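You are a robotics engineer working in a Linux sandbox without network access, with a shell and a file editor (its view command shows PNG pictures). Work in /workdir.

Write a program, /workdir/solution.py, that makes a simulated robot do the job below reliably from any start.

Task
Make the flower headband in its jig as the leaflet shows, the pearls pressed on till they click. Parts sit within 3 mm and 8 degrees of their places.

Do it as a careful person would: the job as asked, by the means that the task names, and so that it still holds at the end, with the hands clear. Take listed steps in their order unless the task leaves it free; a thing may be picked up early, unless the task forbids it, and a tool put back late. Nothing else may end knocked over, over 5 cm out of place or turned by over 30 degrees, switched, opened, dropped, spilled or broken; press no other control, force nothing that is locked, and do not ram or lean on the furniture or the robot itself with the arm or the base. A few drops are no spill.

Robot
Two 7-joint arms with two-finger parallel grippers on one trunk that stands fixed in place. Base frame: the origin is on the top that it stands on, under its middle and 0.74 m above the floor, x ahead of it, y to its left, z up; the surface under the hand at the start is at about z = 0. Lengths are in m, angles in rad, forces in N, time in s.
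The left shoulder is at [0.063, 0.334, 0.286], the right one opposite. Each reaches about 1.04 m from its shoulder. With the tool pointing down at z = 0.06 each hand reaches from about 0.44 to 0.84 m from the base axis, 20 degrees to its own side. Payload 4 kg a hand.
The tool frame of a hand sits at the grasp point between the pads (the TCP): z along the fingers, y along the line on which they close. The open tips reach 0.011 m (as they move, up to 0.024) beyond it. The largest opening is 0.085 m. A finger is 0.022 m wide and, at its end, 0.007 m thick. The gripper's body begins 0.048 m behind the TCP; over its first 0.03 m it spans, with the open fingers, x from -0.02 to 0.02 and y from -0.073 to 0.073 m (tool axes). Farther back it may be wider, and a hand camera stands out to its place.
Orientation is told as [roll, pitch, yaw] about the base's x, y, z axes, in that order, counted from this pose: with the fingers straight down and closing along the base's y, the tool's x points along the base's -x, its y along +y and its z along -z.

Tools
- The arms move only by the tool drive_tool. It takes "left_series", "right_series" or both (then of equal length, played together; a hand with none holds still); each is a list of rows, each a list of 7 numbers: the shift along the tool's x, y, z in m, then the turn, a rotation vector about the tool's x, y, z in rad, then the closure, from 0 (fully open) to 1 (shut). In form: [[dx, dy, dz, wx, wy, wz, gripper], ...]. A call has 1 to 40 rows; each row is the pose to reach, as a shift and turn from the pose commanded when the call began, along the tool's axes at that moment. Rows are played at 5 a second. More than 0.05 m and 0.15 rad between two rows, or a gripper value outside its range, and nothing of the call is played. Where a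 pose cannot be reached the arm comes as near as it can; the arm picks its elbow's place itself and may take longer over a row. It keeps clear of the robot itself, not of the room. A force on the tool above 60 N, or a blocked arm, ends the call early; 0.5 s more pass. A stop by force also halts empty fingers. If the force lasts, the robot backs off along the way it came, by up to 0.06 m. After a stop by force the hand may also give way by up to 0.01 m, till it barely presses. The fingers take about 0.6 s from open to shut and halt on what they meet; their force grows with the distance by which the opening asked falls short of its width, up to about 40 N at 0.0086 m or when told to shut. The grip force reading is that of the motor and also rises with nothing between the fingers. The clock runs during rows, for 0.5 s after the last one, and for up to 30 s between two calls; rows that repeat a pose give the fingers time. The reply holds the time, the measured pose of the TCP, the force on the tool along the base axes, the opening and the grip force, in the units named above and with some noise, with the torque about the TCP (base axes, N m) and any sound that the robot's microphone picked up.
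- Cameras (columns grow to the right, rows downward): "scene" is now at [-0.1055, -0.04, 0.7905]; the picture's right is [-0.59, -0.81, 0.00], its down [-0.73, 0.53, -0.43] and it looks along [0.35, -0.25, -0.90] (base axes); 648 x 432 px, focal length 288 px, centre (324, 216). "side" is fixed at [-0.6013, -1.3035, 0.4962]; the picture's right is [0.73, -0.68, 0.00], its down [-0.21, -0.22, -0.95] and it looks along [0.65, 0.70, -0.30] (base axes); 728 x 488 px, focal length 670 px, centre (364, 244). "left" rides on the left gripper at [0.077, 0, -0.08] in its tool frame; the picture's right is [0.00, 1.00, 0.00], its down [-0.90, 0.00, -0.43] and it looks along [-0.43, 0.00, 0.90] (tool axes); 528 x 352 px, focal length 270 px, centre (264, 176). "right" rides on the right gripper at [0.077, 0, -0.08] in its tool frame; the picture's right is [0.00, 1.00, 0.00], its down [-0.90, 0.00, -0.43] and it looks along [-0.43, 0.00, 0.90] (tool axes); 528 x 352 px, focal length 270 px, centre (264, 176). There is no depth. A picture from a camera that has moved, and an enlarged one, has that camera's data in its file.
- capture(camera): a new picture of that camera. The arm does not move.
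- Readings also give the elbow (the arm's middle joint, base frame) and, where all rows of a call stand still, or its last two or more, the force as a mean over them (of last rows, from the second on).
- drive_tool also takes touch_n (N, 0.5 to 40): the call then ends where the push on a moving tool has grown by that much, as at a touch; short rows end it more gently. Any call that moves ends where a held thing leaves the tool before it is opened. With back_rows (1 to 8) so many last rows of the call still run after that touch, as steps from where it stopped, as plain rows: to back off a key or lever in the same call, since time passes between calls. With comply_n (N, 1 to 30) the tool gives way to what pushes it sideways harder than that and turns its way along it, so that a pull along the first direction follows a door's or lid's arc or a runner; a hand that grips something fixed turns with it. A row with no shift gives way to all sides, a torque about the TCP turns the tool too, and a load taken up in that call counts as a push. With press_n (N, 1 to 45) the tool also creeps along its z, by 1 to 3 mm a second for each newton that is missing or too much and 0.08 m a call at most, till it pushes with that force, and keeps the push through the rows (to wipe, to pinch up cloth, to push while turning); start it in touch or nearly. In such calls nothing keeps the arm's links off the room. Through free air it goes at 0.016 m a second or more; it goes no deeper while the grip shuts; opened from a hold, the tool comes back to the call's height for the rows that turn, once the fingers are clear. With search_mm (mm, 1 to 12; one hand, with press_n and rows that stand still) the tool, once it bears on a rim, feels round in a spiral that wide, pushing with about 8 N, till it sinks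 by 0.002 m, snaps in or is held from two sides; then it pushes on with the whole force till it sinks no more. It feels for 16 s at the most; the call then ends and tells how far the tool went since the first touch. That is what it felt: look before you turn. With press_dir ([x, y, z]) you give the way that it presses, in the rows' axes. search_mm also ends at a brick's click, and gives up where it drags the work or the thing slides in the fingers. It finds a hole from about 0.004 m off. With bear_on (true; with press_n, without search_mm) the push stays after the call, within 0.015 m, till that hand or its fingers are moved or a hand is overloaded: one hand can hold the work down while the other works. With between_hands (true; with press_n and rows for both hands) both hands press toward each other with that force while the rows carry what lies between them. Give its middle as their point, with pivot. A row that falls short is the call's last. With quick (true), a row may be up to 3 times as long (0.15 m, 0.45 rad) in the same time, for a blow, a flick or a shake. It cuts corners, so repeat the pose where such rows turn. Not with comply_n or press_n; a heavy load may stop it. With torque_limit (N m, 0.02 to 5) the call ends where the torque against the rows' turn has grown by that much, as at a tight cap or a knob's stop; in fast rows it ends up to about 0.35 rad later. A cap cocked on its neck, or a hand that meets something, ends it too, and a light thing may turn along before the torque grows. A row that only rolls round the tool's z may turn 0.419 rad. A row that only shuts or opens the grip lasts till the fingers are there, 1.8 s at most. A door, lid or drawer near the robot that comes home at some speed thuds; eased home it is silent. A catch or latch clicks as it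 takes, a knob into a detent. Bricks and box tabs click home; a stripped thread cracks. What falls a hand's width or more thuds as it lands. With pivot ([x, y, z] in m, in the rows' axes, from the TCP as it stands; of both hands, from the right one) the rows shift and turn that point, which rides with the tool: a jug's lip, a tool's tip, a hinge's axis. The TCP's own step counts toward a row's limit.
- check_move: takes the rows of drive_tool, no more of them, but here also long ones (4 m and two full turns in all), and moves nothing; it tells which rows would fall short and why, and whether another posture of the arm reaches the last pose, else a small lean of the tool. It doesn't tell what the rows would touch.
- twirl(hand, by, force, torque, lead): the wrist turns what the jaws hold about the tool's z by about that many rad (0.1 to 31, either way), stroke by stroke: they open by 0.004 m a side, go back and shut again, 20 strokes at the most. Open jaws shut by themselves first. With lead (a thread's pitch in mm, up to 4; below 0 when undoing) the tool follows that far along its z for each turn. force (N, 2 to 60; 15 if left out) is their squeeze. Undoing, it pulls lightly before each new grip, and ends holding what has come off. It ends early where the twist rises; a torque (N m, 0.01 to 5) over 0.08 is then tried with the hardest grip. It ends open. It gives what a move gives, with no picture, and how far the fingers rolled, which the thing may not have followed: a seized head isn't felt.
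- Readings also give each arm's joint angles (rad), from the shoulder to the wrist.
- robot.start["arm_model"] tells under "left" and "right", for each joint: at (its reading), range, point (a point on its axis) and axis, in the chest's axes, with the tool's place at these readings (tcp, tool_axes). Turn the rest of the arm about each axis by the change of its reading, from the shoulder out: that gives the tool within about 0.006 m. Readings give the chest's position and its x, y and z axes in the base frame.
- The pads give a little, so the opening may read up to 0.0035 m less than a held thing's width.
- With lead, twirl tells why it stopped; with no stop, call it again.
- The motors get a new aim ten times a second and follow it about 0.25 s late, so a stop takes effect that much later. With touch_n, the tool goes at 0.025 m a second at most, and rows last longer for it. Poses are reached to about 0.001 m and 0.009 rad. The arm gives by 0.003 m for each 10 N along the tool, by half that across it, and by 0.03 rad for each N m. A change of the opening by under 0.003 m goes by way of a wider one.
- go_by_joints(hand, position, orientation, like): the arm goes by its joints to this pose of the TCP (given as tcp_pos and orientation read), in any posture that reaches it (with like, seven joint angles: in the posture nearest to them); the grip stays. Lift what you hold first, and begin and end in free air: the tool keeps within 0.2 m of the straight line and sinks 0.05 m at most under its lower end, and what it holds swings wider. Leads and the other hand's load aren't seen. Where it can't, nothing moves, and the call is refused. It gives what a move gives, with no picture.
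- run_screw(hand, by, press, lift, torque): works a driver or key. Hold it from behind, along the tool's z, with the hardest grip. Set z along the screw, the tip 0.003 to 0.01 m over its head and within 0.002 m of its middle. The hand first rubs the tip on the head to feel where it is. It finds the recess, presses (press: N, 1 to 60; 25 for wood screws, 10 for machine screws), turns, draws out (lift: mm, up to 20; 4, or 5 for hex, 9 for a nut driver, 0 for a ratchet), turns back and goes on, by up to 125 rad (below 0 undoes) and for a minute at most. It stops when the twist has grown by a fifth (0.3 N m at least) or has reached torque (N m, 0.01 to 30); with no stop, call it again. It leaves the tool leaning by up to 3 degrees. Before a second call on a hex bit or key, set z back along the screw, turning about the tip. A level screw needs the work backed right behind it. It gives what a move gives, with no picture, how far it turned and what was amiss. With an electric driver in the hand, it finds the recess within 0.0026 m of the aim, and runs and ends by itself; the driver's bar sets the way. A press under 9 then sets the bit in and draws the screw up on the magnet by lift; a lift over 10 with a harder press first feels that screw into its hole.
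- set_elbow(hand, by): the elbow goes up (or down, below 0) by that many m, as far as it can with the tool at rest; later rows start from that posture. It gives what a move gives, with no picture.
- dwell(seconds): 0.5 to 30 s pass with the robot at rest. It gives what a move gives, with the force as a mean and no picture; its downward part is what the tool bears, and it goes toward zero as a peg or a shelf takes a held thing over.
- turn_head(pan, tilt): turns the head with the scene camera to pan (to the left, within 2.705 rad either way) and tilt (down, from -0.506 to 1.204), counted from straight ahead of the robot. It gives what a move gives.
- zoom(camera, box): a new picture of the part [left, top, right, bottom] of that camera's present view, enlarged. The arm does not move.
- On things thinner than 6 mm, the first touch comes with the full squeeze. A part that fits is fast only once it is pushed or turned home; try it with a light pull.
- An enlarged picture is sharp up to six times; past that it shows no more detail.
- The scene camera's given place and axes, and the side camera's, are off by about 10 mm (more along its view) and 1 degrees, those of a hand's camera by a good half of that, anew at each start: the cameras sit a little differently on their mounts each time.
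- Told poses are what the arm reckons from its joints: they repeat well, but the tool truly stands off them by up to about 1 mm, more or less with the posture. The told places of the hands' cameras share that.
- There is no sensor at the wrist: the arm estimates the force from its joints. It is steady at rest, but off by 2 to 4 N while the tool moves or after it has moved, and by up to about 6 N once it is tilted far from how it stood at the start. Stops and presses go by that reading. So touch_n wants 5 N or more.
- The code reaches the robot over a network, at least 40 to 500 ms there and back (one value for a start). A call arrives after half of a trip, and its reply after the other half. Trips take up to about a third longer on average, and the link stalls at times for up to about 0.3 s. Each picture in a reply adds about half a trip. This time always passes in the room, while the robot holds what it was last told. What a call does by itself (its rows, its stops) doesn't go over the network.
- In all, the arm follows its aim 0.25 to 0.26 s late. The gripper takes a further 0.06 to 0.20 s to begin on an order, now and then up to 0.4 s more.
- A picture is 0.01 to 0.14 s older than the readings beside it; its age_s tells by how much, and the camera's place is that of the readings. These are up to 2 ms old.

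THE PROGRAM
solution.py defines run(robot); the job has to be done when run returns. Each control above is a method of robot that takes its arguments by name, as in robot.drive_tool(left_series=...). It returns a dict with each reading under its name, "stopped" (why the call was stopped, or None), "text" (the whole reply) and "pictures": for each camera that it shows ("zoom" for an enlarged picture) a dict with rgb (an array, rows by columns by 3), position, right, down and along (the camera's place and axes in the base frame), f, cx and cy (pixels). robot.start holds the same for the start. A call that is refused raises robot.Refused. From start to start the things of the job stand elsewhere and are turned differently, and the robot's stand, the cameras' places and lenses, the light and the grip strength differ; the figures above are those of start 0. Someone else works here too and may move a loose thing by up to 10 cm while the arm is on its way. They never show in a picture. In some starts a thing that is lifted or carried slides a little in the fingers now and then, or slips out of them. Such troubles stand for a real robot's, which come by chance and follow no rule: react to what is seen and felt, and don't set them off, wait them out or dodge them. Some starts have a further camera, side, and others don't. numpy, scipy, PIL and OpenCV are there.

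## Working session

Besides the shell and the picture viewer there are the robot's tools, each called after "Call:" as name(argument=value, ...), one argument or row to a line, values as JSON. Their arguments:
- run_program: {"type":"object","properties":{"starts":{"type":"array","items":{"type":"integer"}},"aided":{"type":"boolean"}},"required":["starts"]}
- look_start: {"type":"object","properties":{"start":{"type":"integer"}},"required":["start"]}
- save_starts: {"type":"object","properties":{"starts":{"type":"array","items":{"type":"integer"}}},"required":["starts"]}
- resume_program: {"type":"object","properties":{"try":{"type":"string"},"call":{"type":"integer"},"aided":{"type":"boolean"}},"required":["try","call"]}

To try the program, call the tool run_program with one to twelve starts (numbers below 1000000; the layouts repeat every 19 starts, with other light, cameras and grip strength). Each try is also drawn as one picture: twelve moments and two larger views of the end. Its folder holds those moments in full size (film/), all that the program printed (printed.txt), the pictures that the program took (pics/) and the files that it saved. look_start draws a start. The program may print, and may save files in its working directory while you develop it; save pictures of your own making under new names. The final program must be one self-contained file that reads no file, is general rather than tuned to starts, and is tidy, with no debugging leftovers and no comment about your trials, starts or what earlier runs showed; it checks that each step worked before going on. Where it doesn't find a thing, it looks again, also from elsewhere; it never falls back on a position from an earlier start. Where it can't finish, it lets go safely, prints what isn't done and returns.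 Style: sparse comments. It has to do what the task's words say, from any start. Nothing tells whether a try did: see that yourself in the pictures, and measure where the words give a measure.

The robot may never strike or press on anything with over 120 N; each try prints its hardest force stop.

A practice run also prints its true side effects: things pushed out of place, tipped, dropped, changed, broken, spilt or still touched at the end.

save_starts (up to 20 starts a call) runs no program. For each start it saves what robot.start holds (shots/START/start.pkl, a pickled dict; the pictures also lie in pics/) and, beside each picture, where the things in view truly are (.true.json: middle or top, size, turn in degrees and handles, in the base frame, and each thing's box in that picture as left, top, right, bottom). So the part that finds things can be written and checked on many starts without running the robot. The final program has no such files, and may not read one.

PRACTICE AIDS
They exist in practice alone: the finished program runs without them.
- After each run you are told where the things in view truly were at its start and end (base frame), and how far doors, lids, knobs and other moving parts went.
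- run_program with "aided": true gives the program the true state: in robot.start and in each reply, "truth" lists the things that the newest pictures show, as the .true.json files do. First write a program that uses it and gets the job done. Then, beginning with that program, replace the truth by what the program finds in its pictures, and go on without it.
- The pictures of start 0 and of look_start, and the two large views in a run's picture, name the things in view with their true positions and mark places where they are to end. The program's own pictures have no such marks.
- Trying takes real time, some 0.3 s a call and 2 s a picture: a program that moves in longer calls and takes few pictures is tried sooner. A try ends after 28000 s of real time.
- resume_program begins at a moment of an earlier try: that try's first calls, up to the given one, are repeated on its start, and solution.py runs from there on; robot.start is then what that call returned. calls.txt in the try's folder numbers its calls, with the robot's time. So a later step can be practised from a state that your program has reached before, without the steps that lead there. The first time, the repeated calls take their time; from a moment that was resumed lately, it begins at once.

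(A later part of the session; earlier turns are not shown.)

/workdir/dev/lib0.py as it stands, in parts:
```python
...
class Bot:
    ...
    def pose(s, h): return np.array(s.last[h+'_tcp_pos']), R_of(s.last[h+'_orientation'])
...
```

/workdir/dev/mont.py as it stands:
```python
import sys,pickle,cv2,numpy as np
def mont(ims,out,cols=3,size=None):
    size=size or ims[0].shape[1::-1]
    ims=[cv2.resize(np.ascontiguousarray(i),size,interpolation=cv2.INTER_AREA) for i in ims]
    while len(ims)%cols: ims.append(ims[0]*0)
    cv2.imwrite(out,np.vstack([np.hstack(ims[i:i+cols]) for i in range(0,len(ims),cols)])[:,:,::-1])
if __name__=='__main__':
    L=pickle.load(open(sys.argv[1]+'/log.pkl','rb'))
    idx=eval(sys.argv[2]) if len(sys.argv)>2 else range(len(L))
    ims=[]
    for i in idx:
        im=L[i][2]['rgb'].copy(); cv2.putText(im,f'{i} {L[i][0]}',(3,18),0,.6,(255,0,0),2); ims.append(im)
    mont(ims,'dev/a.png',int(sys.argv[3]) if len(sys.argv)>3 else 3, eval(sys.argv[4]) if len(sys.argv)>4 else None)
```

View /workdir/dev/a.png

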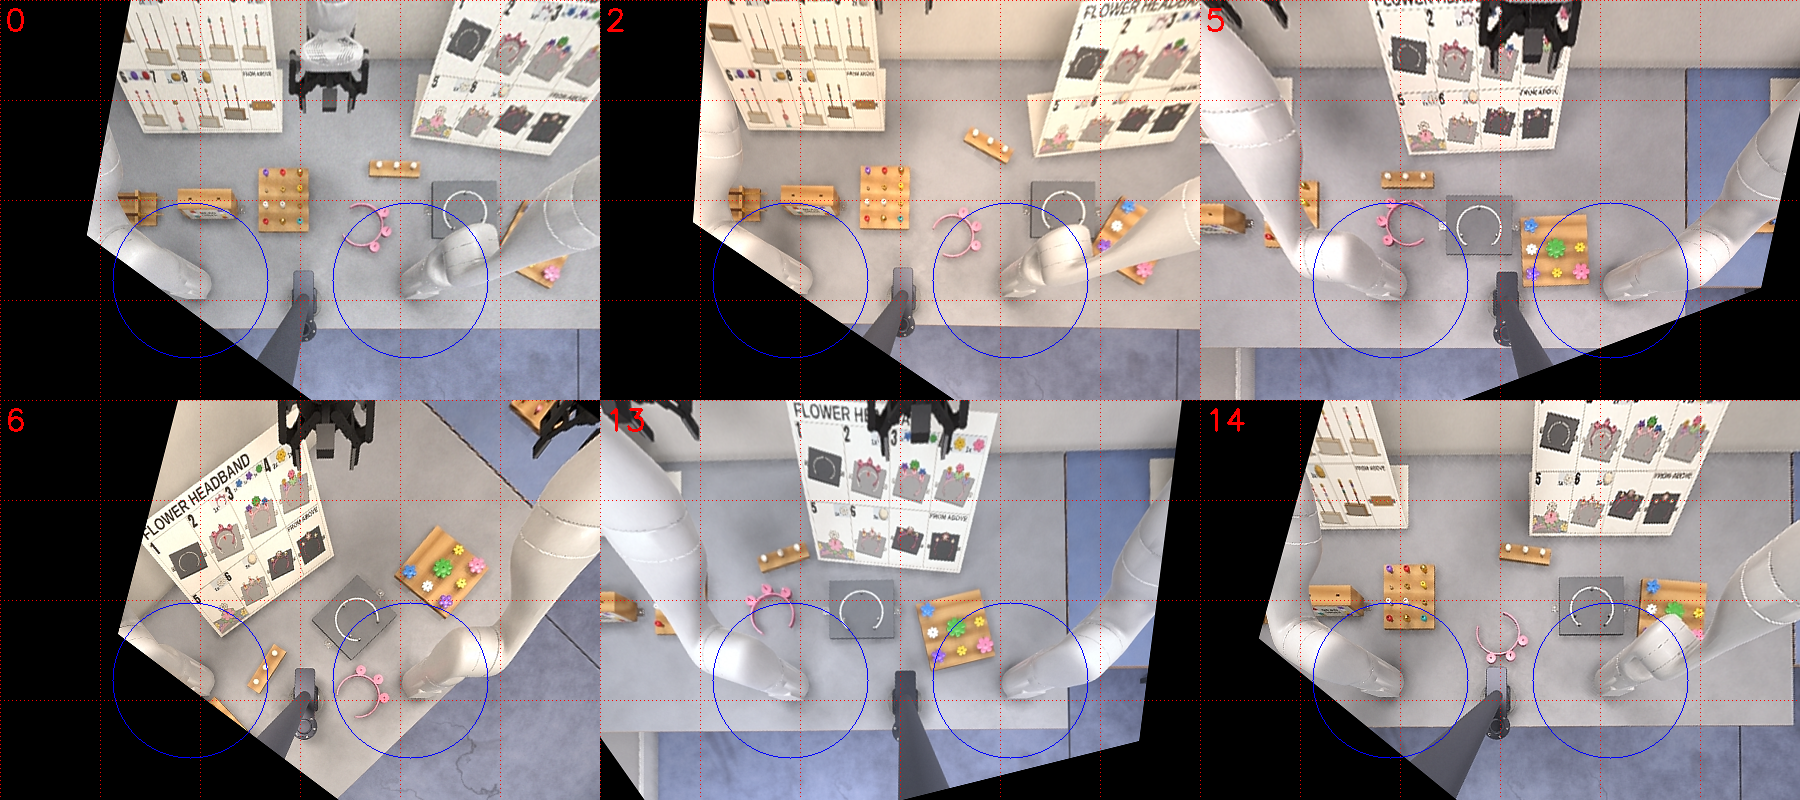

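```bash
mkdir -p /workdir/src; cd /workdir; cat > src/a_head.py <<'EOF'
"""Makes the flower headband in its jig: band, three layers of petal rings, three pearls."""
from collections import namedtuple
import itertools

import cv2
import numpy as np
from scipy.ndimage import map_coordinates
from scipy.optimize import least_squares
from scipy.spatial.transform import Rotation

pi = np.pi
deg = np.radians
UP = np.array([0.0, 0.0, 1.0])

# The kit. The jig and the band share a frame: origin in the arc's centre, x to the middle post.
JIG_TOP = 0.012
PLATE = (-0.073, 0.094, -0.094, 0.094)
PEGS = [(0.0552, 0.0), (0.0552, deg(115)), (0.0552, deg(-115)), (0.062, deg(142.5)), (0.062, deg(-142.5))]
ARC_R, ARC_HALF_WIDTH, ARC_END = 0.062, 0.002, deg(138)
BAND_H, PAD_R, POST_R, POST_RING = 0.014, 0.0145, 0.0025, 0.077
POSTS = {'left': (deg(44), 0.032), 'middle': (0.0, 0.038), 'right': (deg(-44), 0.032)}
RING_H, PEARL_R, PEARL_H, PEDESTAL = 0.006, 0.008, 0.014, 0.020
STRIP = (0.150, 0.045)
LEAFLET_W, LEAFLET_H, LEAFLET_LEAN = 0.42, 0.265, 0.125
WALL_BEHIND_JIG = 0.42

Ring = namedtuple('Ring', 'petals tip petal_half across')
RINGS = {
    'green': Ring(8, 0.0289, 0.0073, 0.0533), 'pink': Ring(6, 0.0244, 0.0080, 0.0437),
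    'purple': Ring(5, 0.0212, 0.0068, 0.0380), 'blue': Ring(5, 0.0212, 0.0068, 0.0380),
    'white': Ring(8, 0.0161, 0.0040, 0.0295), 'yellow': Ring(6, 0.0146, 0.0046, 0.0266)}
HUES = {'green': (115, 35), 'pink': (335, 28), 'band': (335, 28), 'purple': (268, 24),
        'blue': (210, 17), 'yellow': (62, 20), 'wood': (31, 13)}

# The leaflet's steps 3 to 6. Each ring has a petal pointing to the jig's right.
STEPS = [('blue', 'right'), ('purple', 'left'), ('green', 'middle'),
         ('yellow', 'right'), ('yellow', 'left'), ('pink', 'middle'), ('white', 'middle'),
         ('pearl', 'right'), ('pearl', 'left'), ('pearl', 'middle')]
PETAL_YAW = -pi / 2


class Trouble(Exception):
    pass


def wrap(a, period=2 * pi):
    return (a + period / 2) % period - period / 2


def norm(v):
    return np.linalg.norm(v, axis=-1)


def heading(a):
    return np.stack([np.cos(a), np.sin(a), np.zeros_like(a)], -1)


def turn(rotvec):
    return Rotation.from_rotvec(rotvec).as_matrix()


def frame(position=(0, 0, 0), rotation=None, yaw=0.0):
    T = np.eye(4)
    T[:3, :3] = turn(UP * yaw) if rotation is None else rotation
    T[:3, 3] = position
    return T


def inv(T):
    return frame(-T[:3, :3].T @ T[:3, 3], T[:3, :3].T)


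def apply(T, points):
    return np.asarray(points) @ T[:3, :3].T + T[:3, 3]


def shifted(T, shift):
    return frame(T[:3, 3] + shift, T[:3, :3])


def nudged(T, step):
    return T @ frame(step[:3], turn(step[3:]))


def rotvec_of(T):
    return Rotation.from_matrix(T[:3, :3]).as_rotvec()


def yaw_of(T):
    return np.arctan2(T[1, 0] - T[0, 1], T[0, 0] + T[1, 1])


def tilt_of(T):
    return np.arccos(np.clip(T[2, 2], -1, 1))


def ramp(x, low, high):
    return np.clip((x - low) / (high - low), 0, 1)


def post_foot(post):
    return POST_RING * heading(POSTS[post][0])


def post_tip(post):
    return post_foot(post) + UP * POSTS[post][1]
EOF
cat > src/b_view.py <<'EOF'


# ---------------------------------------------------------------- pictures

def grey_of(rgb):
    """The colour that this camera gives the grey table."""
    px = rgb[::3, ::3].reshape(-1, 3).astype(float)
    px = px[(px.min(1) > 50) & (px.max(1) < 250)]
    if len(px) < 100:
        return np.full(3, 170.0)
    chroma = np.log(px[:, [0, 2]] / px[:, [1]])
    centre = np.zeros(2)
    for radius in (0.25, 0.12, 0.06, 0.04):
        distance = norm(chroma - centre)
        near = distance <= max(radius, np.percentile(distance, 2))
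        centre = np.median(chroma[near], 0)
    return np.exp([centre[0], 0, centre[1]]) * np.median(px[near, 1])


class View:
    """A picture with the camera's corrected pose, and maps of how much each pixel looks like a part."""

    def __init__(self, picture, grey, fix=np.zeros(6)):
        self.rgb = (picture['rgb'] / grey).astype(np.float32)
        u, _, vt = np.linalg.svd(np.array([picture['right'], picture['down'], picture['along']], float).T)
        self.told = frame(picture['position'], u @ vt)
        self.pose = nudged(self.told, fix)
        self.f = picture['f']
        self.centre = np.array([picture['cx'], picture['cy']]) - 0.5
        self.size = np.array(self.rgb.shape[1::-1])
        self.hand = None
        self.maps = {}

    @property
    def eye(self):
        return self.pose[:3, 3]

    def project(self, points, pose=None):
        local = apply(inv(self.pose if pose is None else pose), points)
        return self.f * local[..., :2] / np.maximum(local[..., 2:], 1e-6) + self.centre

    def rays(self, pixels):
        xy = (np.asarray(pixels, float) - self.centre) / self.f
        return np.concatenate([xy, np.ones_like(xy[..., :1])], -1) @ self.pose[:3, :3].T

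    def at_height(self, point, z):
        return self.eye + (point - self.eye) * (z - self.eye[2]) / (point[2] - self.eye[2])

    def inside(self, pixels, margin=1):
        return np.all((pixels >= margin) & (pixels <= self.size - 1 - margin), -1)

    def shows(self, points):
        seen = self.inside(self.project(points))
        return seen if self.hand is None else seen & ~behind_fingers(points, self.eye, *self.hand)

    def sample(self, name, pixels):
        return map_coordinates(self.map(name), [pixels[..., 1], pixels[..., 0]], order=1, mode='nearest')

    def map(self, name):
        if name not in self.maps:
            smooth = cv2.GaussianBlur(self.rgb, (0, 0), 0.7)
            low, high = smooth.min(2), smooth.max(2)
            if name in HUES:
                hue, saturation, _ = cv2.split(cv2.cvtColor(smooth, cv2.COLOR_RGB2HSV))
                middle, half = HUES[name]
                least = {'blue': 0.3, 'pink': 0.08, 'band': 0.08}.get(name, 0.15)
                value = (ramp(abs(wrap(hue - middle, 360)), half + 7, half - 7)
                         * ramp(saturation, least, least + 0.2) * ramp(high, 0.2, 0.4))
            else:
                value = np.maximum(2 * low - high, 0)
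            self.maps[name] = value.astype(np.float32)
        return self.maps[name]


def tip_reach(width):
    """How far the fingertips stand beyond the TCP at this opening."""
    return np.sqrt(0.0575 ** 2 - (width / 2 - 0.0056) ** 2) - 0.033


def behind_fingers(points, eye, tool, width):
    to_tool = inv(tool)
    start, end = apply(to_tool, eye), apply(to_tool, points)
    rise = np.maximum(end[..., 2] - start[2], 1e-6)
    hidden = np.zeros(end.shape[:-1], bool)
    tip = tip_reach(width) + 0.001
    for z in np.linspace(tip, tip - 0.07, 15):
        p = start + (end - start) * np.minimum((z - start[2]) / rise, 1)[..., None]
        linkage = z < tip - 0.039
        inner, outer, half = (width / 2 - 0.008, 0.075, 0.021) if linkage else (width / 2 - 0.001, width / 2 + 0.016, 0.0125)
        hidden |= (p[..., 2] < tip) & (abs(p[..., 0]) < half) & (abs(p[..., 1]) > inner) & (abs(p[..., 1]) < outer)
    return hidden


class Plan:
    """A view laid flat on a level plane."""

    def __init__(self, view, z, centre, half, step, leaflet=None):
        self.view, self.step = view, step
        offsets = np.arange(-half, half, step)
        x, y = np.meshgrid(centre[0] + offsets, centre[1] + offsets)
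        self.points = np.stack([x, y, np.full_like(x, z)], -1)
        self.pixels = view.project(self.points).astype(np.float32)
        self.known = view.inside(self.pixels)
        if leaflet is not None:
            self.known &= ~behind_leaflet(self.points, view.eye, leaflet)
        self.grain = norm(view.eye - [centre[0], centre[1], z]) / view.f

    def map(self, name):
        image = self.view.map(name)
        if self.step > 1.5 * self.grain:
            image = cv2.GaussianBlur(image, (0, 0), 0.4 * self.step / self.grain)
        return cv2.remap(image, self.pixels[..., 0], self.pixels[..., 1], cv2.INTER_LINEAR) * self.known

    def mean(self, image, inner, outer):
        n = int(outer / self.step) + 1
        r = np.hypot(*np.mgrid[-n:n + 1, -n:n + 1]) * self.step
        kernel = ((r >= inner) & (r <= outer)).astype(np.float32)
        return cv2.filter2D(image.astype(np.float32), -1, kernel / kernel.sum(), borderType=cv2.BORDER_CONSTANT)

    def sample(self, image, points):
        cells = (points[..., :2] - self.points[0, 0, :2]) / self.step
        return map_coordinates(image.astype(np.float32), [cells[..., 1], cells[..., 0]], order=1)

    def peaks(self, score, least, apart, most=12):
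        n = 2 * int(apart / self.step) + 1
        rows, cols = np.nonzero((score >= cv2.dilate(score, np.ones((n, n)))) & (score > least))
        found = []
        for i in np.argsort(-score[rows, cols]):
            p = self.points[rows[i], cols[i]]
            if all(norm(p - q) > apart for _, q in found):
                found.append((float(score[rows[i], cols[i]]), p))
            if len(found) == most:
                break
        return found


def behind_leaflet(points, eye, leaflet):
    start, end = apply(inv(leaflet), eye), apply(inv(leaflet), points)
    normal = np.array([LEAFLET_H, 0, -LEAFLET_LEAN])
    a, b = start @ normal, end @ normal
    hit = start + (end - start) * (a / np.minimum(a - b, -1e-9))[..., None]
    return (b > -0.002) & (abs(hit[..., 1]) < LEAFLET_W / 2 + 0.012) & (hit[..., 2] < LEAFLET_H + 0.01)


# ---------------------------------------------------------------- finding things roughly

def turned(points, yaws):
    c, s = np.cos(yaws)[..., None], np.sin(yaws)[..., None]
    x, y, z = np.asarray(points, float).T
    return np.stack([c * x - s * y, s * x + c * y, z + 0 * c], -1)


def plate_edges(count=12):
    x0, x1, y0, y1 = PLATE
    t = np.linspace(0.06, 0.94, count)
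    xs, ys, one = x0 + (x1 - x0) * t, y0 + (y1 - y0) * t, np.ones(count)
    sides = [(x0 * one, ys, pi), (x1 * one, ys, 0), (xs, y0 * one, -pi / 2), (xs, y1 * one, pi / 2)]
    return (np.vstack([np.c_[x, y, 0 * one] for x, y, _ in sides]),
            np.vstack([heading(a * one) for _, _, a in sides]))


def spot_jig(view, centre, half):
    plan = Plan(view, JIG_TOP, centre, half, 0.0015)
    light = plan.map('white')
    ground = cv2.morphologyEx(light, cv2.MORPH_OPEN, np.ones((7, 7)))
    line = ramp((light - ground) / (ground + 0.2), 0.1, 0.35) * (ground > 0.3)
    line = cv2.dilate(line, np.ones((3, 3)))
    score = plan.mean(line, ARC_R - 0.0015, ARC_R + 0.0015) - 0.6 * (
        plan.mean(line, 0.025, 0.05) + plan.mean(line, 0.070, 0.076))
    yaws = deg(np.arange(0, 360, 2.0))
    angles = deg(np.arange(-178, 180, 4.0))
    pattern = np.where(abs(angles) < ARC_END, 1.0, -2.0) / np.sum(abs(angles) < ARC_END)
    edge, out = plate_edges()
    found = []
    for value, p in plan.peaks(score, 0.22, 0.03, 4):
        arc = plan.sample(line, p + turned(ARC_R * heading(angles), yaws)) @ pattern
        within, beyond = (plan.sample(ground, p + turned(edge + d * out, yaws)) for d in (-0.006, 0.010))
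        fit = arc + 0.7 * np.mean(ramp((beyond - within) / (within + 0.1), 0.05, 0.2) * (within > 0.3), 1)
        if fit.max() > 0.6:
            found.append((fit.max(), frame(p, yaw=yaws[fit.argmax()])))
    return sorted(found, key=lambda item: -item[0])


def spot_leaflet(view, jig):
    """The frame at the middle of the leaflet's lower edge, x pointing behind it."""
    across = np.linspace(-0.48, 0.48, 17) * LEAFLET_W
    up = np.linspace(0.1, 0.7, 7)[:, None] * [LEAFLET_LEAN, 0, LEAFLET_H]
    slope, side = np.array([LEAFLET_LEAN, 0, LEAFLET_H]) * 0.03, np.array([0, LEAFLET_W / 2, 0])
    foot = np.c_[0 * across, across, 0 * across]
    paper = np.vstack([foot + slope, up + 0.97 * side, up - 0.97 * side])
    around = np.vstack([foot - [0.008, 0, 0], up + 1.05 * side, up - 1.05 * side])
    light = cv2.dilate(view.map('white'), np.ones((3, 3)))

    def level(points, image):
        pixels = view.project(points)
        cols, rows = np.clip(pixels.round(), 0, view.size - 1).astype(int).transpose(3, 0, 1, 2)
        return np.where(view.inside(pixels), image[rows, cols], np.nan)

    best = np.array([0.2, 0.0, 0.0])
    for spans, steps in (((0.12, 0.2, 0.5), (0.008, 0.016, 0.04)), ((0.008, 0.016, 0.04), (0.002, 0.003, 0.008))):
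        xs, ys, yaws = (np.arange(b - s, b + s + 1e-9, d) for b, s, d in zip(best, spans, steps))
        places = apply(jig, [(x, y, -JIG_TOP) for x in xs for y in ys])[:, None, None]
        rise = (level(places + turned(paper, yaws + yaw_of(jig)), light)
                - level(places + turned(around, yaws + yaw_of(jig)), view.map('white')))
        score = np.mean(np.clip(np.nan_to_num(rise), -0.1, 0.25), -1) / 0.25
        i, k = np.unravel_index(score.argmax(), score.shape)
        best = np.array([xs[i // len(ys)], ys[i % len(ys)], yaws[k]])
    return score.max(), jig @ frame([best[0], best[1], -JIG_TOP], yaw=best[2])


def spot_band(view, centre, half, z, leaflet):
    plan = Plan(view, z + BAND_H / 2, centre, half, 0.002, leaflet)
    pink = plan.map('band')
    wide = cv2.dilate(pink, np.ones((3, 3)))
    yaws = deg(np.arange(0, 360, 2.0))
    circle = heading(deg(np.arange(0, 360, 45.0)))
    pads = np.vstack([post_foot(post) + 0.009 * circle for post in POSTS])
    arc = ARC_R * heading(np.linspace(-ARC_END, ARC_END, 40))
    clear = np.vstack([0.042 * circle, ARC_R * heading(deg(np.arange(152, 210, 8.0))),
                       0.082 * heading(deg(np.r_[-22, 22, 75:290:30]))])
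    found = []
    for _, p in plan.peaks(plan.mean(wide, 0.059, 0.065) - plan.mean(wide, 0, 0.045), 0.25, 0.02, 4):
        fit = sum(weight * plan.sample(image, p + turned(points, yaws)).mean(1)
                  for weight, image, points in ((0.5, pink, pads), (0.5, wide, arc), (-1, pink, clear)))
        if fit.max() > 0.45:
            found.append((fit.max(), frame([p[0], p[1], z], yaw=yaws[fit.argmax()])))
    return sorted(found, key=lambda item: -item[0])


def spot_rings(view, kind, centre, half, z, leaflet):
    ring = RINGS[kind]
    plan = Plan(view, z, centre, half, max(0.001, half / 300), leaflet)
    like = plan.map(kind)
    inner = plan.mean(like, 0.0045, 0.68 * ring.tip)
    score = inner - plan.mean(like, 1.15 * ring.tip, 1.5 * ring.tip)
    if kind == 'white':
        score = np.minimum(score / 0.5, 1) * (plan.mean(plan.known, 0, 1.2 * ring.tip) > 0.95)
    angles = np.linspace(0, 2 * pi, 120, endpoint=False)
    found = []
    for value, p in plan.peaks(score, 0.3, ring.tip):
        circles = ring.tip * np.array([0.76, 0.84, 0.92])[:, None, None] * heading(angles)
        around = plan.sample(like, p + circles).mean(0)
        petals = np.mean((around - around.mean()) * np.exp(1j * ring.petals * angles))
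        clarity = abs(petals) / (around.std() + 0.02)
        if clarity > 0.3:
            found.append((value * clarity, frame(p, yaw=np.angle(petals) / ring.petals)))
    return sorted(found, key=lambda item: -item[0])


def spot_pearls(view, centre, half, z, leaflet):
    plan = Plan(view, z, centre, half, max(0.001, half / 300), leaflet)
    light = plan.map('white')
    score = plan.mean(light, 0, 0.006) - plan.mean(light, 0.011, 0.015)
    circle = heading(np.linspace(0, 2 * pi, 24, endpoint=False))
    found = []
    for _, p in plan.peaks(score * (plan.mean(plan.known, 0, 0.012) > 0.95), 0.15, 0.012, 30):
        body = np.percentile(plan.sample(light, p + np.vstack([r * circle for r in (0, 0.0025, 0.005)])), 15)
        rise = body - np.percentile(plan.sample(light, p + 0.0125 * circle), 75)
        if rise > 0.1 and body > 0.7:
            found.append((rise, frame(p)))
    return sorted(found, key=lambda item: -item[0])


def spot_strip(view, centre, half, leaflet):
    """The pearls on their narrow wooden strip."""
    plan = Plan(view, JIG_TOP, centre, half, 0.002, leaflet)
    wood = cv2.morphologyEx((plan.map('wood') > 0.5).astype(np.uint8), cv2.MORPH_CLOSE, np.ones((5, 5)))
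    found = []
    for outline in cv2.findContours(wood, cv2.RETR_EXTERNAL, cv2.CHAIN_APPROX_SIMPLE)[0]:
        (col, row), sides, _ = cv2.minAreaRect(outline)
        if np.all(abs(np.sort(sides)[::-1] * plan.step - STRIP) < (0.02, 0.016)):
            middle = plan.points[int(row), int(col)]
            pearls = [item for item in spot_pearls(view, middle, 0.1, PEDESTAL + 0.006, leaflet)
                      if cv2.pointPolygonTest(cv2.convexHull(outline), tuple(
                          (item[1][:2, 3] - plan.points[0, 0, :2]) / plan.step), True) > -4]
            found = max(found, pearls, key=len)
    return found
EOF
cat > dev/build.sh <<'EOF'
cd /workdir; cat src/[a-y]_*.py > dev/sol.py
EOF
sh dev/build.sh; cat > dev/t6.py <<'EOF'
import sys,pickle,json,time
from sol import *
from mont import mont
names=['band','green','pink','white','purple','yellow','blue','yellow','pearl','pearl','pearl']
ims=[]
for i in range(38):
    s=pickle.load(open(f'shots/{i}/start.pkl','rb')); p=s['pictures']['scene']; t0=time.time()
    t=json.load(open(f'shots/{i}/pics/000_scene.true.json'))['things']
    v=View(p,grey_of(p['rgb']))
    J=spot_jig(v,[.3,0],.8)
    if not J: print(i,'no jig'); continue
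    jig=J[0][1]; sc,lf=spot_leaflet(v,jig); rel=inv(jig)@lf
    o=f"{i} jig {len(J)} {J[0][0]:.2f} {jig[:2,3].round(3)} {np.degrees(yaw_of(jig)):.0f} leaf {sc:.2f} {rel[:2,3].round(2)} {np.degrees(yaw_of(rel)):.0f}"
    B=spot_band(v,jig[:3,3],.6,0,lf)
    o+=' band '+' '.join(f"{a:.2f}/{np.degrees(wrap(yaw_of(T)-deg(t[0]['yaw']+90))):.0f}" for a,T in B)
    for k in RINGS:
        F=spot_rings(v,k,jig[:3,3],.5,.023,lf)
        tr=np.array([th['centre'] for n,th in zip(names,t) if n==k])
        o+=f' {k[:2]}:'+','.join(f"{a:.2f}"+('' if norm(tr-T[:3,3]).min()<.03 else '!') for a,T in F)
    F=spot_strip(v,jig[:3,3],.6,lf); tr=np.array([th['centre'] for n,th in zip(names,t) if n=='pearl'])
    o+=' pe:'+','.join(f"{a:.2f}"+('' if norm(tr-T[:3,3]).min()<.03 else '!') for a,T in F)
    print(o,f'{time.time()-t0:.1f}s')
    a,b=np.meshgrid(np.linspace(.55,-.55,200)*LEAFLET_W,np.linspace(1.1,-.1,150))
    u=v.project(apply(lf,np.stack([b*LEAFLET_LEAN,a,b*LEAFLET_H],-1))).astype(np.float32)
    ims.append(cv2.remap(p['rgb'],u[...,0],u[...,1],cv2.INTER_CUBIC))
mont(ims,'dev/a.png',10)
EOF
python3 dev/t6.py
```

```text
0 jig 1 0.93 [ 0.257 -0.488] 4 leaf 1.00 [ 0.2  -0.06] -12 band 0.90/1 gr: pi: pu: bl: wh: ye: pe:0.43,0.41,0.35 2.0s
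1 jig 1 1.35 [ 0.268 -0.071] 4 leaf 1.00 [ 0.18 -0.04] 1 band 0.98/1 gr:0.41 pi:0.53 pu:0.59 bl:0.50 wh: ye:0.28 pe:0.77,0.71,0.66 1.6s
2 jig 1 0.73 [ 0.257 -0.484] 2 leaf 0.99 [ 0.19 -0.13] 6 band 0.58/-2 gr: pi: pu:0.29 bl:0.26 wh: ye: pe:0.39,0.36,0.29 1.5s
3 jig 1 1.12 [ 0.277 -0.074] 2 leaf 0.99 [0.23 0.05] 9 band 0.84/-0 gr: pi:0.34 pu:0.35 bl:0.25 wh: ye: pe:0.38,0.36,0.35 1.5s
4 jig 1 1.15 [0.284 0.023] 4 leaf 1.00 [0.22 0.03] -7 band 0.99/1 gr:0.32 pi:0.48 pu:0.62 bl:0.51 wh: ye:0.29 pe:0.64,0.55,0.51 2.5s
5 jig 1 1.05 [0.212 0.062] 2 leaf 1.00 [ 0.23 -0.01] -1 band 0.96/0 gr:0.54 pi:0.38 pu:0.56 bl:0.48 wh: ye:0.33 pe:0.51,0.50,0.39 1.6s
6 jig 1 1.29 [ 0.236 -0.169] 44 leaf 1.00 [0.21 0.12] -7 band 0.78/-1 gr:0.43 pi: pu:0.55 bl:0.55 wh: ye:0.30 pe:1.11,1.10,1.07 1.8s
7 jig 1 1.07 [0.241 0.007] 2 leaf 0.91 [ 0.2  -0.04] 10 band 0.91/-1 gr:0.55! pi: pu:0.51! bl:0.43! wh: ye:0.39! pe:0.58!,0.57!,0.56! 1.8s
8 jig 1 1.22 [ 0.278 -0.373] 4 leaf 0.97 [ 0.17 -0.1 ] -2 band 0.66/3 gr: pi: pu: bl:0.29 wh: ye: pe:0.51,0.46,0.45 1.8s
9 jig 1 1.25 [ 0.29 -0.08] 0 leaf 1.00 [ 0.22 -0.05] -8 band 0.90/0 gr:0.48 pi: pu:0.50 bl:0.34 wh: ye: pe:0.67,0.63,0.52 2.5s
10 jig 1 0.71 [ 0.295 -0.169] 4 leaf 0.98 [ 0.24 -0.06] -10 band 0.97/0 gr: pi: pu:0.54 bl:0.39 wh: ye: pe:0.52,0.51,0.49 2.7s
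11 jig 1 1.08 [0.286 0.11 ] 4 leaf 0.95 [ 0.19 -0.06] -1 band 0.81/2 gr:0.35 pi:0.46 pu:0.56 bl:0.43 wh: ye:0.28 pe:0.43,0.32,0.27 2.5s
12 jig 1 1.17 [ 0.265 -0.374] 0 leaf 1.00 [ 0.2  -0.02] -9 band 0.85/0 gr: pi: pu: bl:0.32 wh: ye: pe:0.73,0.66,0.65 1.5s
13 jig 1 1.16 [0.259 0.113] 2 leaf 1.00 [ 0.13 -0.08] -7 band 0.96/2 gr:0.60 pi:0.50 pu:0.61 bl:0.51 wh: ye:0.38 pe:0.40,0.37 1.5s
14 jig 1 1.21 [ 0.268 -0.272] 4 leaf 1.00 [ 0.22 -0.04] -4 band 0.58/3 gr: pi: pu: bl:0.37 wh: ye: pe:0.59,0.55,0.54 1.5s
15 jig 1 1.24 [ 0.29  -0.395] 0 leaf 1.00 [ 0.22 -0.08] 3 band 0.77/0 gr: pi: pu: bl:0.39 wh: ye: pe:0.78,0.72,0.61 1.4s
16 jig 1 1.33 [ 0.274 -0.398] -2 leaf 1.00 [ 0.25 -0.13] 6 band 0.88/-3 gr:0.46 pi: pu:0.50 bl:0.43 wh: ye: pe:0.60,0.59,0.53 1.6s
17 jig 1 1.28 [ 0.266 -0.073] 2 leaf 0.99 [0.21 0.  ] 3 band 0.92/1 gr:0.38 pi:0.35 pu:0.51 bl:0.43 wh: ye: pe:0.67,0.64,0.63 2.0s
18 jig 1 1.07 [ 0.265 -0.064] 2 leaf 1.00 [0.21 0.06] 6 band 0.84/1 gr:0.33 pi:0.41 pu:0.47 bl:0.32 wh: ye: pe:0.51,0.50,0.49 1.8s
19 jig 1 1.01 [ 0.284 -0.476] 2 leaf 0.94 [ 0.21 -0.06] -8 band 0.93/3 gr: pi: pu: bl:0.35 wh: ye: pe:0.62,0.59,0.52 2.2s
20 jig 1 1.23 [ 0.265 -0.088] 4 leaf 1.00 [ 0.17 -0.04] 1 band 0.84/1 gr:0.52 pi:0.31 pu:0.51 bl:0.41 wh: ye: pe:0.63,0.57!,0.51 1.4s
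21 jig 1 0.95 [ 0.29  -0.476] 2 leaf 0.97 [ 0.19 -0.12] 4 band 0.85/2 gr: pi: pu: bl:0.29 wh: ye: pe:0.44,0.38,0.37 1.5s
22 jig 1 1.29 [ 0.283 -0.077] -2 leaf 1.00 [0.22 0.07] 13 band 0.99/2 gr:0.34 pi:0.45 pu:0.53 bl:0.45 wh: ye: pe:0.73,0.68,0.57 1.5s
23 jig 1 1.07 [0.263 0.029] 2 leaf 0.99 [0.22 0.03] -3 band 0.96/-1 gr:0.37 pi:0.46 pu:0.60 bl:0.49 wh: ye:0.41,0.36 pe:0.74,0.69,0.51 1.5s
24 jig 1 0.98 [0.212 0.067] 0 leaf 0.97 [ 0.22 -0.01] 5 band 0.86/-2 gr:0.52 pi: pu:0.39 bl: wh: ye: pe:0.41,0.40,0.38 1.7s
25 jig 1 1.30 [ 0.23  -0.134] 46 leaf 1.00 [0.22 0.12] -11 band 0.89/-1 gr:0.44 pi: pu:0.51 bl:0.40 wh: ye:0.36 pe:0.90,0.86,0.84 1.8s
26 jig 1 1.07 [0.254 0.046] 2 leaf 1.00 [ 0.2  -0.03] 7 band 0.96/1 gr:0.39 pi: pu:0.48 bl:0.40 wh: ye: pe:0.37,0.35,0.20! 1.6s
27 jig 1 1.36 [ 0.26  -0.361] 4 leaf 0.97 [ 0.17 -0.11] -1 band 0.81/1 gr: pi: pu: bl:0.36 wh: ye: pe:0.75,0.69,0.68 1.3s
28 jig 1 1.26 [ 0.278 -0.097] 4 leaf 0.99 [ 0.21 -0.07] -14 band 0.86/-2 gr:0.38 pi: pu:0.59 bl:0.48 wh: ye: pe:0.65,0.62,0.58 1.4s
29 jig 1 1.01 [ 0.281 -0.178] -2 leaf 0.99 [ 0.25 -0.04] -5 band 0.96/-2 gr:0.39 pi:0.37 pu:0.51 bl:0.35 wh: ye:0.33,0.33 pe:0.60,0.57,0.56 1.3s
30 jig 1 1.20 [0.271 0.128] -4 leaf 1.00 [ 0.19 -0.04] 6 band 0.86/0 gr:0.37 pi:0.51 pu:0.59 bl:0.51 wh: ye:0.33,0.28 pe:0.46,0.43,0.42 1.3s
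31 jig 1 1.19 [ 0.265 -0.386] 2 leaf 1.00 [ 0.2  -0.03] -13 band 0.75/-2 gr: pi: pu: bl: wh: ye: pe:0.61,0.60,0.59 1.2s
32 jig 1 1.25 [0.29  0.133] -2 leaf 0.99 [ 0.15 -0.07] -3 band 0.97/2 gr:0.33 pi:0.51 pu:0.60 bl:0.52 wh: ye:0.39,0.30 pe:0.57,0.54,0.42 1.2s
33 jig 1 1.21 [ 0.263 -0.265] 2 leaf 1.00 [ 0.22 -0.03] 0 band 0.95/1 gr: pi: pu: bl:0.47 wh: ye: pe:0.71,0.69,0.62 1.2s
34 jig 1 1.08 [ 0.274 -0.376] 2 leaf 1.00 [ 0.23 -0.08] 1 band 0.62/0 gr: pi: pu: bl: wh: ye: pe:0.61,0.59,0.56 1.3s
35 jig 1 1.27 [ 0.271 -0.362] 4 leaf 0.94 [ 0.23 -0.14] 0 band 0.72/-3 gr:0.42 pi: pu:0.48 bl:0.43 wh: ye:0.31 pe:0.66,0.65,0.65 1.2s
36 jig 1 1.19 [ 0.269 -0.082] 2 leaf 1.00 [0.21 0.  ] 3 band 0.90/-1 gr:0.41 pi: pu:0.61 bl:0.49 wh: ye: pe:0.62,0.59,0.55 1.3s
37 jig 1 1.18 [ 0.268 -0.077] 0 leaf 0.98 [0.21 0.06] 12 band 0.87/3 gr:0.39 pi: pu:0.39 bl: wh: ye: pe:0.50,0.46,0.44 1.2s
```

View /workdir/dev/a.png

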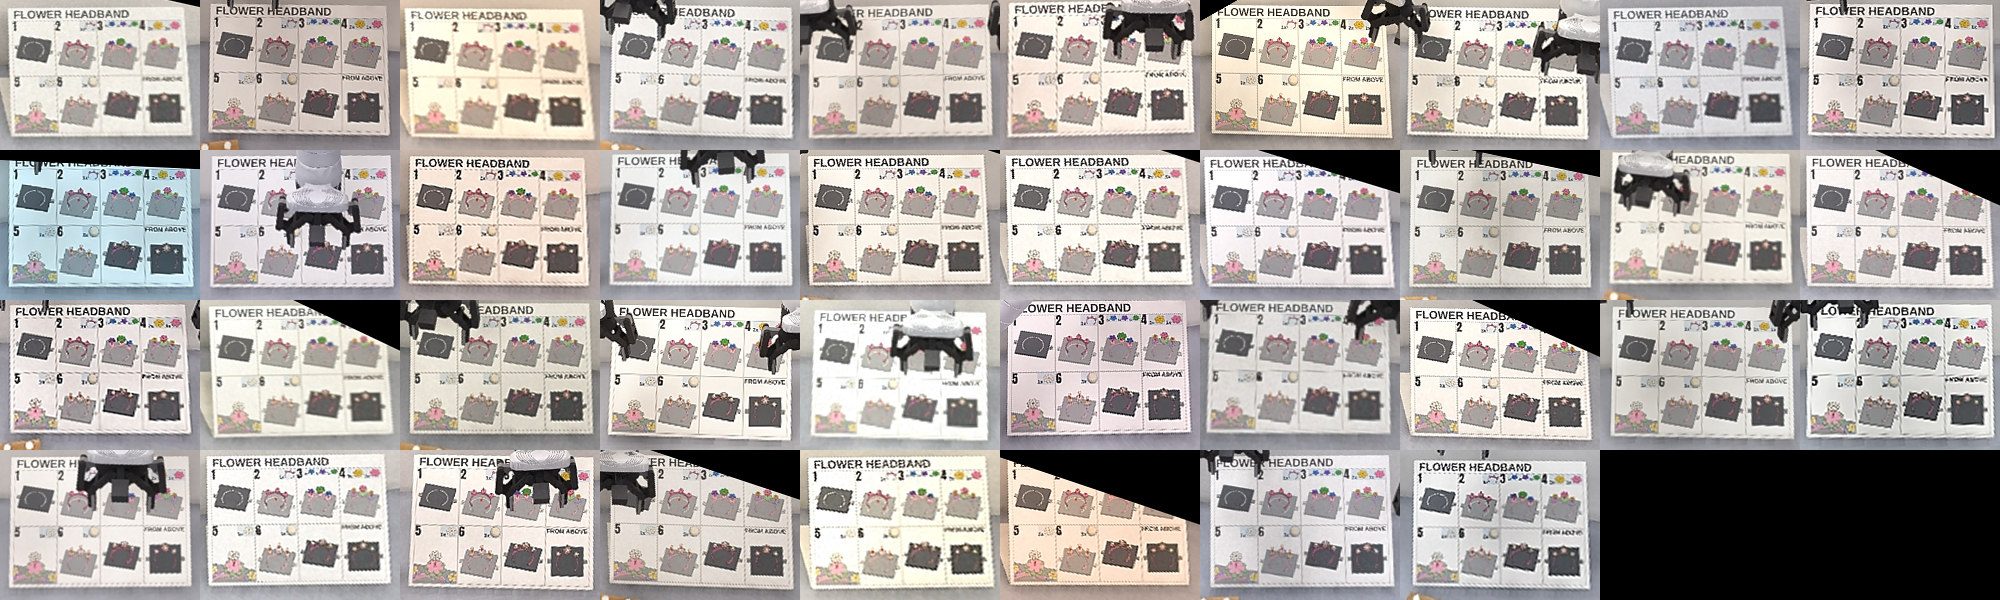

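```bash
cd /workdir; cat > src/c_fit.py <<'EOF'


# ---------------------------------------------------------------- measuring things exactly

Shape = namedtuple('Shape', 'feature outline')
Fit = namedtuple('Fit', 'pose share count fix')


def prism(points, normals, low, high):
    def outline(eye):
        away = np.sum((points - eye) * normals, 1) > 0
        return points + UP * np.where(away, high, low)[:, None], normals, np.cross(UP, normals)
    return outline


def band_shape():
    arc = heading(np.linspace(-ARC_END + 0.03, ARC_END - 0.03, 130))
    rim = heading(np.linspace(-2.2, 2.2, 50))
    points = [(ARC_R + ARC_HALF_WIDTH) * arc, (ARC_R - ARC_HALF_WIDTH) * arc]
    normals = [arc, -arc]
    free = np.all([norm(points[0] - post_foot(post)) > PAD_R + 0.002 for post in POSTS], 0)
    points[0], normals[0] = points[0][free], arc[free]
    for post, (angle, _) in POSTS.items():
        normals.append(turned(rim, np.array(angle)))
        points.append(post_foot(post) + PAD_R * normals[-1])
    for side in (1, -1):
        points.append((ARC_R + np.linspace(-0.001, 0.001, 6))[:, None] * heading(side * ARC_END))
        normals.append(np.tile(heading(side * (ARC_END + pi / 2)), (6, 1)))
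    return Shape('band', prism(np.vstack(points), np.vstack(normals), 0.0005, BAND_H - 0.0005))


def ring_shape(kind):
    ring = RINGS[kind]
    cap = heading(np.linspace(-1.35, 1.35, 17))
    yaws = np.arange(ring.petals) * 2 * pi / ring.petals
    points = turned(cap * ring.petal_half + [ring.tip - ring.petal_half, 0, 0], yaws).reshape(-1, 3)
    normals = turned(cap, yaws).reshape(-1, 3)

    def outline(eye):
        # The rounded edge is half an ellipse in section; the outline runs where the sight line grazes it.
        sight = points - eye
        slope = np.sum(sight * normals, 1) / abs(sight[:, 2])
        wide, high = 0.6 * ring.petal_half, 0.36 * RING_H
        angle = np.arctan2(high * slope, wide)
        grazed = points + normals * (wide * (np.cos(angle) - 1))[:, None] + UP * (high * np.sin(angle))[:, None]
        return grazed, normals, np.cross(UP, normals)
    return Shape(kind, outline)


def pearl_outline(eye):
    sight = eye / norm(eye)
    u = np.cross(sight, np.eye(3)[np.argmin(abs(sight))])
    u /= norm(u)
    normals = heading(np.linspace(0, 2 * pi, 72, endpoint=False))[:, :2] @ [u, np.cross(sight, u)]
    return PEARL_R * normals / np.sqrt(1 - (PEARL_R / norm(eye)) ** 2), normals, np.cross(sight, normals)


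def jig_outline(eye):
    arc = heading(np.linspace(-ARC_END + 0.06, ARC_END - 0.06, 110))
    edge, out = plate_edges(24)
    away = np.sum((edge - eye) * out, 1) > 0
    normals = np.vstack([arc, -arc, -out[away]])
    points = np.vstack([(ARC_R + ARC_HALF_WIDTH) * arc, (ARC_R - ARC_HALF_WIDTH) * arc, edge[away]])
    return points, normals, np.cross(UP, normals)


SHAPES = {'jig': Shape('white', jig_outline), 'band': band_shape(), 'pearl': Shape('white', pearl_outline),
          **{kind: ring_shape(kind) for kind in RINGS}}


def find_edges(view, shape, pose, reach, covered):
    """Seeks the shape's outline within reach of where the pose puts it."""
    local, normals, tangents = shape.outline(apply(inv(pose), view.eye))
    points = apply(pose, local)
    shown = view.shows(points) & ~hidden_by(points, view.eye, covered)
    local, points, normals, tangents = local[shown], points[shown], normals[shown], tangents[shown]
    pixels = view.project(points)
    along = view.project(apply(pose, local + 1e-4 * tangents)) - pixels
    across = np.c_[along[:, 1], -along[:, 0]] / norm(along)[:, None]
    gain = np.sum(across * (view.project(apply(pose, local + 1e-4 * normals)) - pixels), 1)
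    across *= np.sign(gain)[:, None]
    metres = norm(points - view.eye) / view.f
    steps = np.linspace(-1, 1, 61)
    span = np.maximum(reach / metres, 3.0)[:, None]
    probes = pixels[:, None] + (span * steps)[..., None] * across[:, None]
    gap = np.maximum(span / 20, 1.5)[..., None] * across[:, None]
    drop = view.sample(shape.feature, probes - gap) - view.sample(shape.feature, probes + gap)
    best = np.argmax(drop * (1 - 0.4 * steps ** 2), 1)
    peak = drop[np.arange(len(best)), best]
    weight = np.maximum(drop - 0.6 * peak[:, None], 0) * (abs(steps - steps[best][:, None]) * span < np.maximum(span / 10, 2))
    offset = span[:, 0] * (weight @ steps) / (weight.sum(1) + 1e-9)
    found = pixels + offset[:, None] * across
    good = (peak > 0.08) & (best > 0) & (best < len(steps) - 1) & view.inside(found, 2)
    return local[good], found[good], across[good] * metres[good, None], len(local)


def hidden_by(points, eye, discs):
    hidden = np.zeros(len(points), bool)
    for centre, radius in discs:
        cross = eye + (points - eye) * ((centre[2] - eye[2]) / (points[:, 2] - eye[2]))[:, None]
        hidden |= norm(cross - centre) < radius
    return hidden


def refine(kind, views, pose, spread, reach=0.003, fix=None, covered=(), prior=None):
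    """Fits a part's pose to its outline in the views; with fix, the camera's mounting too.

    spread is the doubt about the prior pose, in its own axes: three shifts and three turns.
    """
    shape = SHAPES[kind]
    prior = pose if prior is None else prior
    gap = inv(prior) @ pose
    doubt = np.maximum(np.r_[spread, CAMERA_DOUBT if fix is not None else []], 1e-7)
    x = np.r_[gap[:3, 3], rotvec_of(gap), fix if fix is not None else []] / doubt

    def misses(x, edges):
        step, out = x * doubt, []
        for view, (local, found, across, _) in zip(views, edges):
            camera = view.pose if fix is None else nudged(view.told, step[6:])
            out.append(np.sum((view.project(apply(nudged(prior, step[:6]), local), camera) - found) * across, 1))
        return np.concatenate(out)

    for window in np.maximum(reach * np.array([1, 0.6, 0.3, 0, 0]), 0.0007):
        edges = [find_edges(view, shape, nudged(prior, (x * doubt)[:6]), window, covered) for view in views]
        trust = np.concatenate([np.full(len(e[0]), min(1, 30 / max(len(e[0]), 1))) for e in edges]) / 1e-4 ** 2
        for scale in (window / 2, window / 3, window / 4, window / 4):
            miss = misses(x, edges)
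            slopes = np.stack([misses(x + 1e-3 * e, edges) - miss for e in np.eye(len(x))], 1) / 1e-3
            weighted = slopes.T * trust / (1 + (miss / scale) ** 2) ** 2
            x = x - np.linalg.solve(weighted @ slopes + np.eye(len(x)), weighted @ miss + x)
        if fix is not None:
            for view in views:
                view.pose = nudged(view.told, (x * doubt)[6:])
    count = int(np.sum(abs(misses(x, edges)) < 0.0004))
    return Fit(nudged(prior, (x * doubt)[:6]), count / max(sum(e[3] for e in edges), 1), count, (x * doubt)[6:])


CAMERA_DOUBT = np.array([0.005, 0.005, 0.008, 0.012, 0.012, 0.012])
EOF
sh dev/build.sh; cat > dev/dbg.py <<'EOF'
import cv2,numpy as np,pickle
import sol
from sol import *
from mont import mont
def overlay(v,kind,T,k=1.0,covered=()):
    im=np.clip(v.rgb*160,0,255).astype(np.uint8); im=cv2.resize(im,None,fx=k,fy=k,interpolation=cv2.INTER_CUBIC)
    sh=SHAPES[kind]; loc,_,_=sh.outline(apply(inv(T),v.eye)); P=apply(T,loc); ok=v.shows(P)&~hidden_by(P,v.eye,covered)
    for (x,y),o in zip((v.project(P)+.5)*k-.5,ok):
        if abs(x)<5000 and abs(y)<5000: cv2.circle(im,(int(x*16),int(y*16)),14,(0,0,255) if o else (255,160,0),-1,cv2.LINE_AA,4)
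    return im
np.set_printoptions(precision=2,suppress=True,linewidth=200)
EOF
cat > dev/t7.py <<'EOF'
from dbg import *
import time
L=pickle.load(open('runs/003_start1/log.pkl','rb'))[:8]
g=grey_of(L[0][2]['rgb'])
V=[View(l[2],g) for l in L]
J=spot_jig(V[4],[.3,-.05],.15); print(J[0][0],J[0][1][:3,3],np.degrees(yaw_of(J[0][1])))
t=time.time()
f=refine('jig',V,J[0][1],[.02,.02,0,0,0,.1],.012,fix=np.zeros(6)); f=refine('jig',V,f.pose,[.02,.02,0,0,0,.1],.002,fix=f.fix)
print(f.pose[:3,3]*1000,np.degrees(yaw_of(f.pose)),f.share,f.count,f.fix*1000,time.time()-t)
for v in V:
    local,found,across,n=find_edges(v,SHAPES['jig'],f.pose,.0015,())
    m=np.sum((found-v.project(apply(f.pose,local)))*across,1)*1000
    r=norm(local)
    print([np.median(m[k]).round(2) if k.any() else None for k in (abs(r-.064)<1e-4,abs(r-.06)<1e-4,local[:,0]==PLATE[0],local[:,0]==PLATE[1],local[:,1]==PLATE[2],local[:,1]==PLATE[3])])
fix=f.fix
L=pickle.load(open('runs/005_start1/log.pkl','rb'))
V=[View(l[2],g,fix) for l in L]
ims=[]
B=frame([.214,.148,0],yaw=deg(167))
for i in range(7):
    f=refine('band',[V[i]],B,[.005,.005,0,0,0,.1]); print('band',i,f.pose[:3,3]*1000,np.degrees(yaw_of(f.pose)).round(2),apply(f.pose,post_foot('middle'))*1000,round(f.share,2),f.count)
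    if i in(0,2): ims.append(overlay(V[i],'band',f.pose))
for i in (0,3):
    f=refine('band',[V[i]],B,[.005,.005,.005,.1,.1,.1]); print('band6',i,f.pose[:3,3]*1000,np.degrees(rotvec_of(inv(B)@f.pose)),round(f.share,2),f.count)
P=frame([.39,.101,.026])
for ii in ([7],[8],[7,8]):
    f=refine('pearl',[V[i] for i in ii],P,[.005,.005,.005,0,0,0]); print('pearl',ii,f.pose[:3,3]*1000,f.share,f.count)
ims.append(overlay(V[8],'pearl',f.pose))
for i,X,k in zip(range(13,19),[[.284,-.327],[.207,-.386],[.293,-.26],[.225,-.251],[.276,-.395],[.359,-.268]],['green','pink','white','purple','yellow','blue']):
    s=spot_rings(V[i],k,X,.05,.023,None); print(k,[(round(a,2),T[:3,3]*1000,np.degrees(yaw_of(T)).round(1)) for a,T in s])
    f=refine(k,[V[i]],frame([*X,.023],yaw=deg(-97)),[.005,.005,.005,0,0,.1]); print('   ',f.pose[:3,3]*1000,np.degrees(yaw_of(f.pose)).round(2),f.share,f.count)
L=pickle.load(open('runs/004_start1/log.pkl','rb'))
for i,X,k in ((6,[.293,-.26],'white'),(7,[.284,-.327],'green'),(5,[.359,-.268],'blue')):
    v=View(L[i][2],g,fix); f=refine(k,[v],frame([*X,.023],yaw=deg(-97)),[.005,.005,.005,0,0,.1]); print(k,f.pose[:3,3]*1000,np.degrees(yaw_of(f.pose)).round(2),f.share,f.count)
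    ims.append(overlay(v,k,f.pose))
mont(ims,'dev/a.png',3)
EOF
python3 dev/t7.py
```

```text
1.264915523283622 [ 0.27 -0.08  0.01] 2.0
[270.3  -74.56  12.  ] 0.12494167773841866 0.7908872901678657 1649 [-3.27  1.5   6.47  8.9   1.27 -5.69] 0.4633824825286865
[np.float64(-0.02), np.float64(0.02), None, np.float64(-1.55), np.float64(-1.12), np.float64(-0.8)]
[np.float64(-0.12), np.float64(-0.02), None, np.float64(-0.81), np.float64(-0.61), np.float64(-0.31)]
[np.float64(0.01), np.float64(-0.0), np.float64(-1.44), np.float64(-1.57), None, np.float64(-0.62)]
[np.float64(-0.03), np.float64(-0.08), np.float64(-1.15), np.float64(-1.07), None, np.float64(-0.15)]
[np.float64(-0.04), np.float64(0.04), np.float64(-0.92), None, np.float64(-0.9), np.float64(-0.99)]
[np.float64(-0.08), np.float64(-0.02), None, None, np.float64(-0.22), np.float64(-0.38)]
[np.float64(0.03), np.float64(-0.05), None, np.float64(-0.03), np.float64(-0.45), np.float64(-0.57)]
[np.float64(-0.04), np.float64(-0.06), None, np.float64(0.04), np.float64(-0.57), np.float64(-0.13)]
band 0 [213.68 147.74   0.  ] 166.48 [138.81 165.75   0.  ] 0.65 229
band 1 [213.17 146.8    0.  ] 166.05 [138.44 165.37   0.  ] 0.93 84
band 2 [213.93 147.39   0.  ] 166.76 [138.98 165.02   0.  ] 0.88 96
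band 3 [213.44 147.33  -0.  ] 166.26 [138.64 165.62  -0.  ] 0.76 269
band 4 [213.72 147.04  -0.  ] 165.92 [139.04 165.77  -0.  ] 0.78 51
band 5 [214.51 147.63  -0.  ] 166.36 [139.68 165.79  -0.  ] 0.87 81
band 6 [214.09 147.61   0.  ] 166.76 [139.14 165.25   0.  ] 0.87 95
band6 0 [214.09 148.31   0.91] [ 2.96 -0.28  0.17] 0.67 239
band6 3 [213.44 147.06  -0.46] [-0.66 -0.83 -0.86] 0.71 251
pearl [7] [389.8  101.29  27.92] 1.0 72
pearl [8] [390.34  99.68  28.75] 1.0 72
pearl [7, 8] [389.88 101.23  26.48] 0.875 126
green [(np.float64(0.51), array([ 285., -328.,   23.]), np.float64(-7.6))]
    [ 284.92 -327.04   23.66] -97.57 0.9912280701754386 113
pink [(np.float64(0.55), array([ 208., -385.,   23.]), np.float64(22.4))]
    [ 207.98 -386.09   20.91] -97.52 0.9019607843137255 92
white []
    [ 293.35 -259.63   23.08] -97.64 1.0 136
purple [(np.float64(0.54), array([ 226., -251.,   23.]), np.float64(-25.8))]
    [ 225.07 -250.7    21.76] -97.71 1.0 85
yellow [(np.float64(0.61), array([ 276., -395.,   23.]), np.float64(22.3))]
    [ 276.23 -394.71   24.53] -97.61 1.0 102
blue [(np.float64(0.48), array([ 361., -268.,   23.]), np.float64(-25.8))]
    [ 359.91 -267.96   20.75] -97.59 0.9764705882352941 83
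white [ 293.56 -260.15   23.65] -97.55 1.0 136
green [ 284.58 -327.24   23.19] -97.56 0.9722222222222222 105
blue [ 360.57 -268.04   21.91] -97.53 0.788235294117647 67
```

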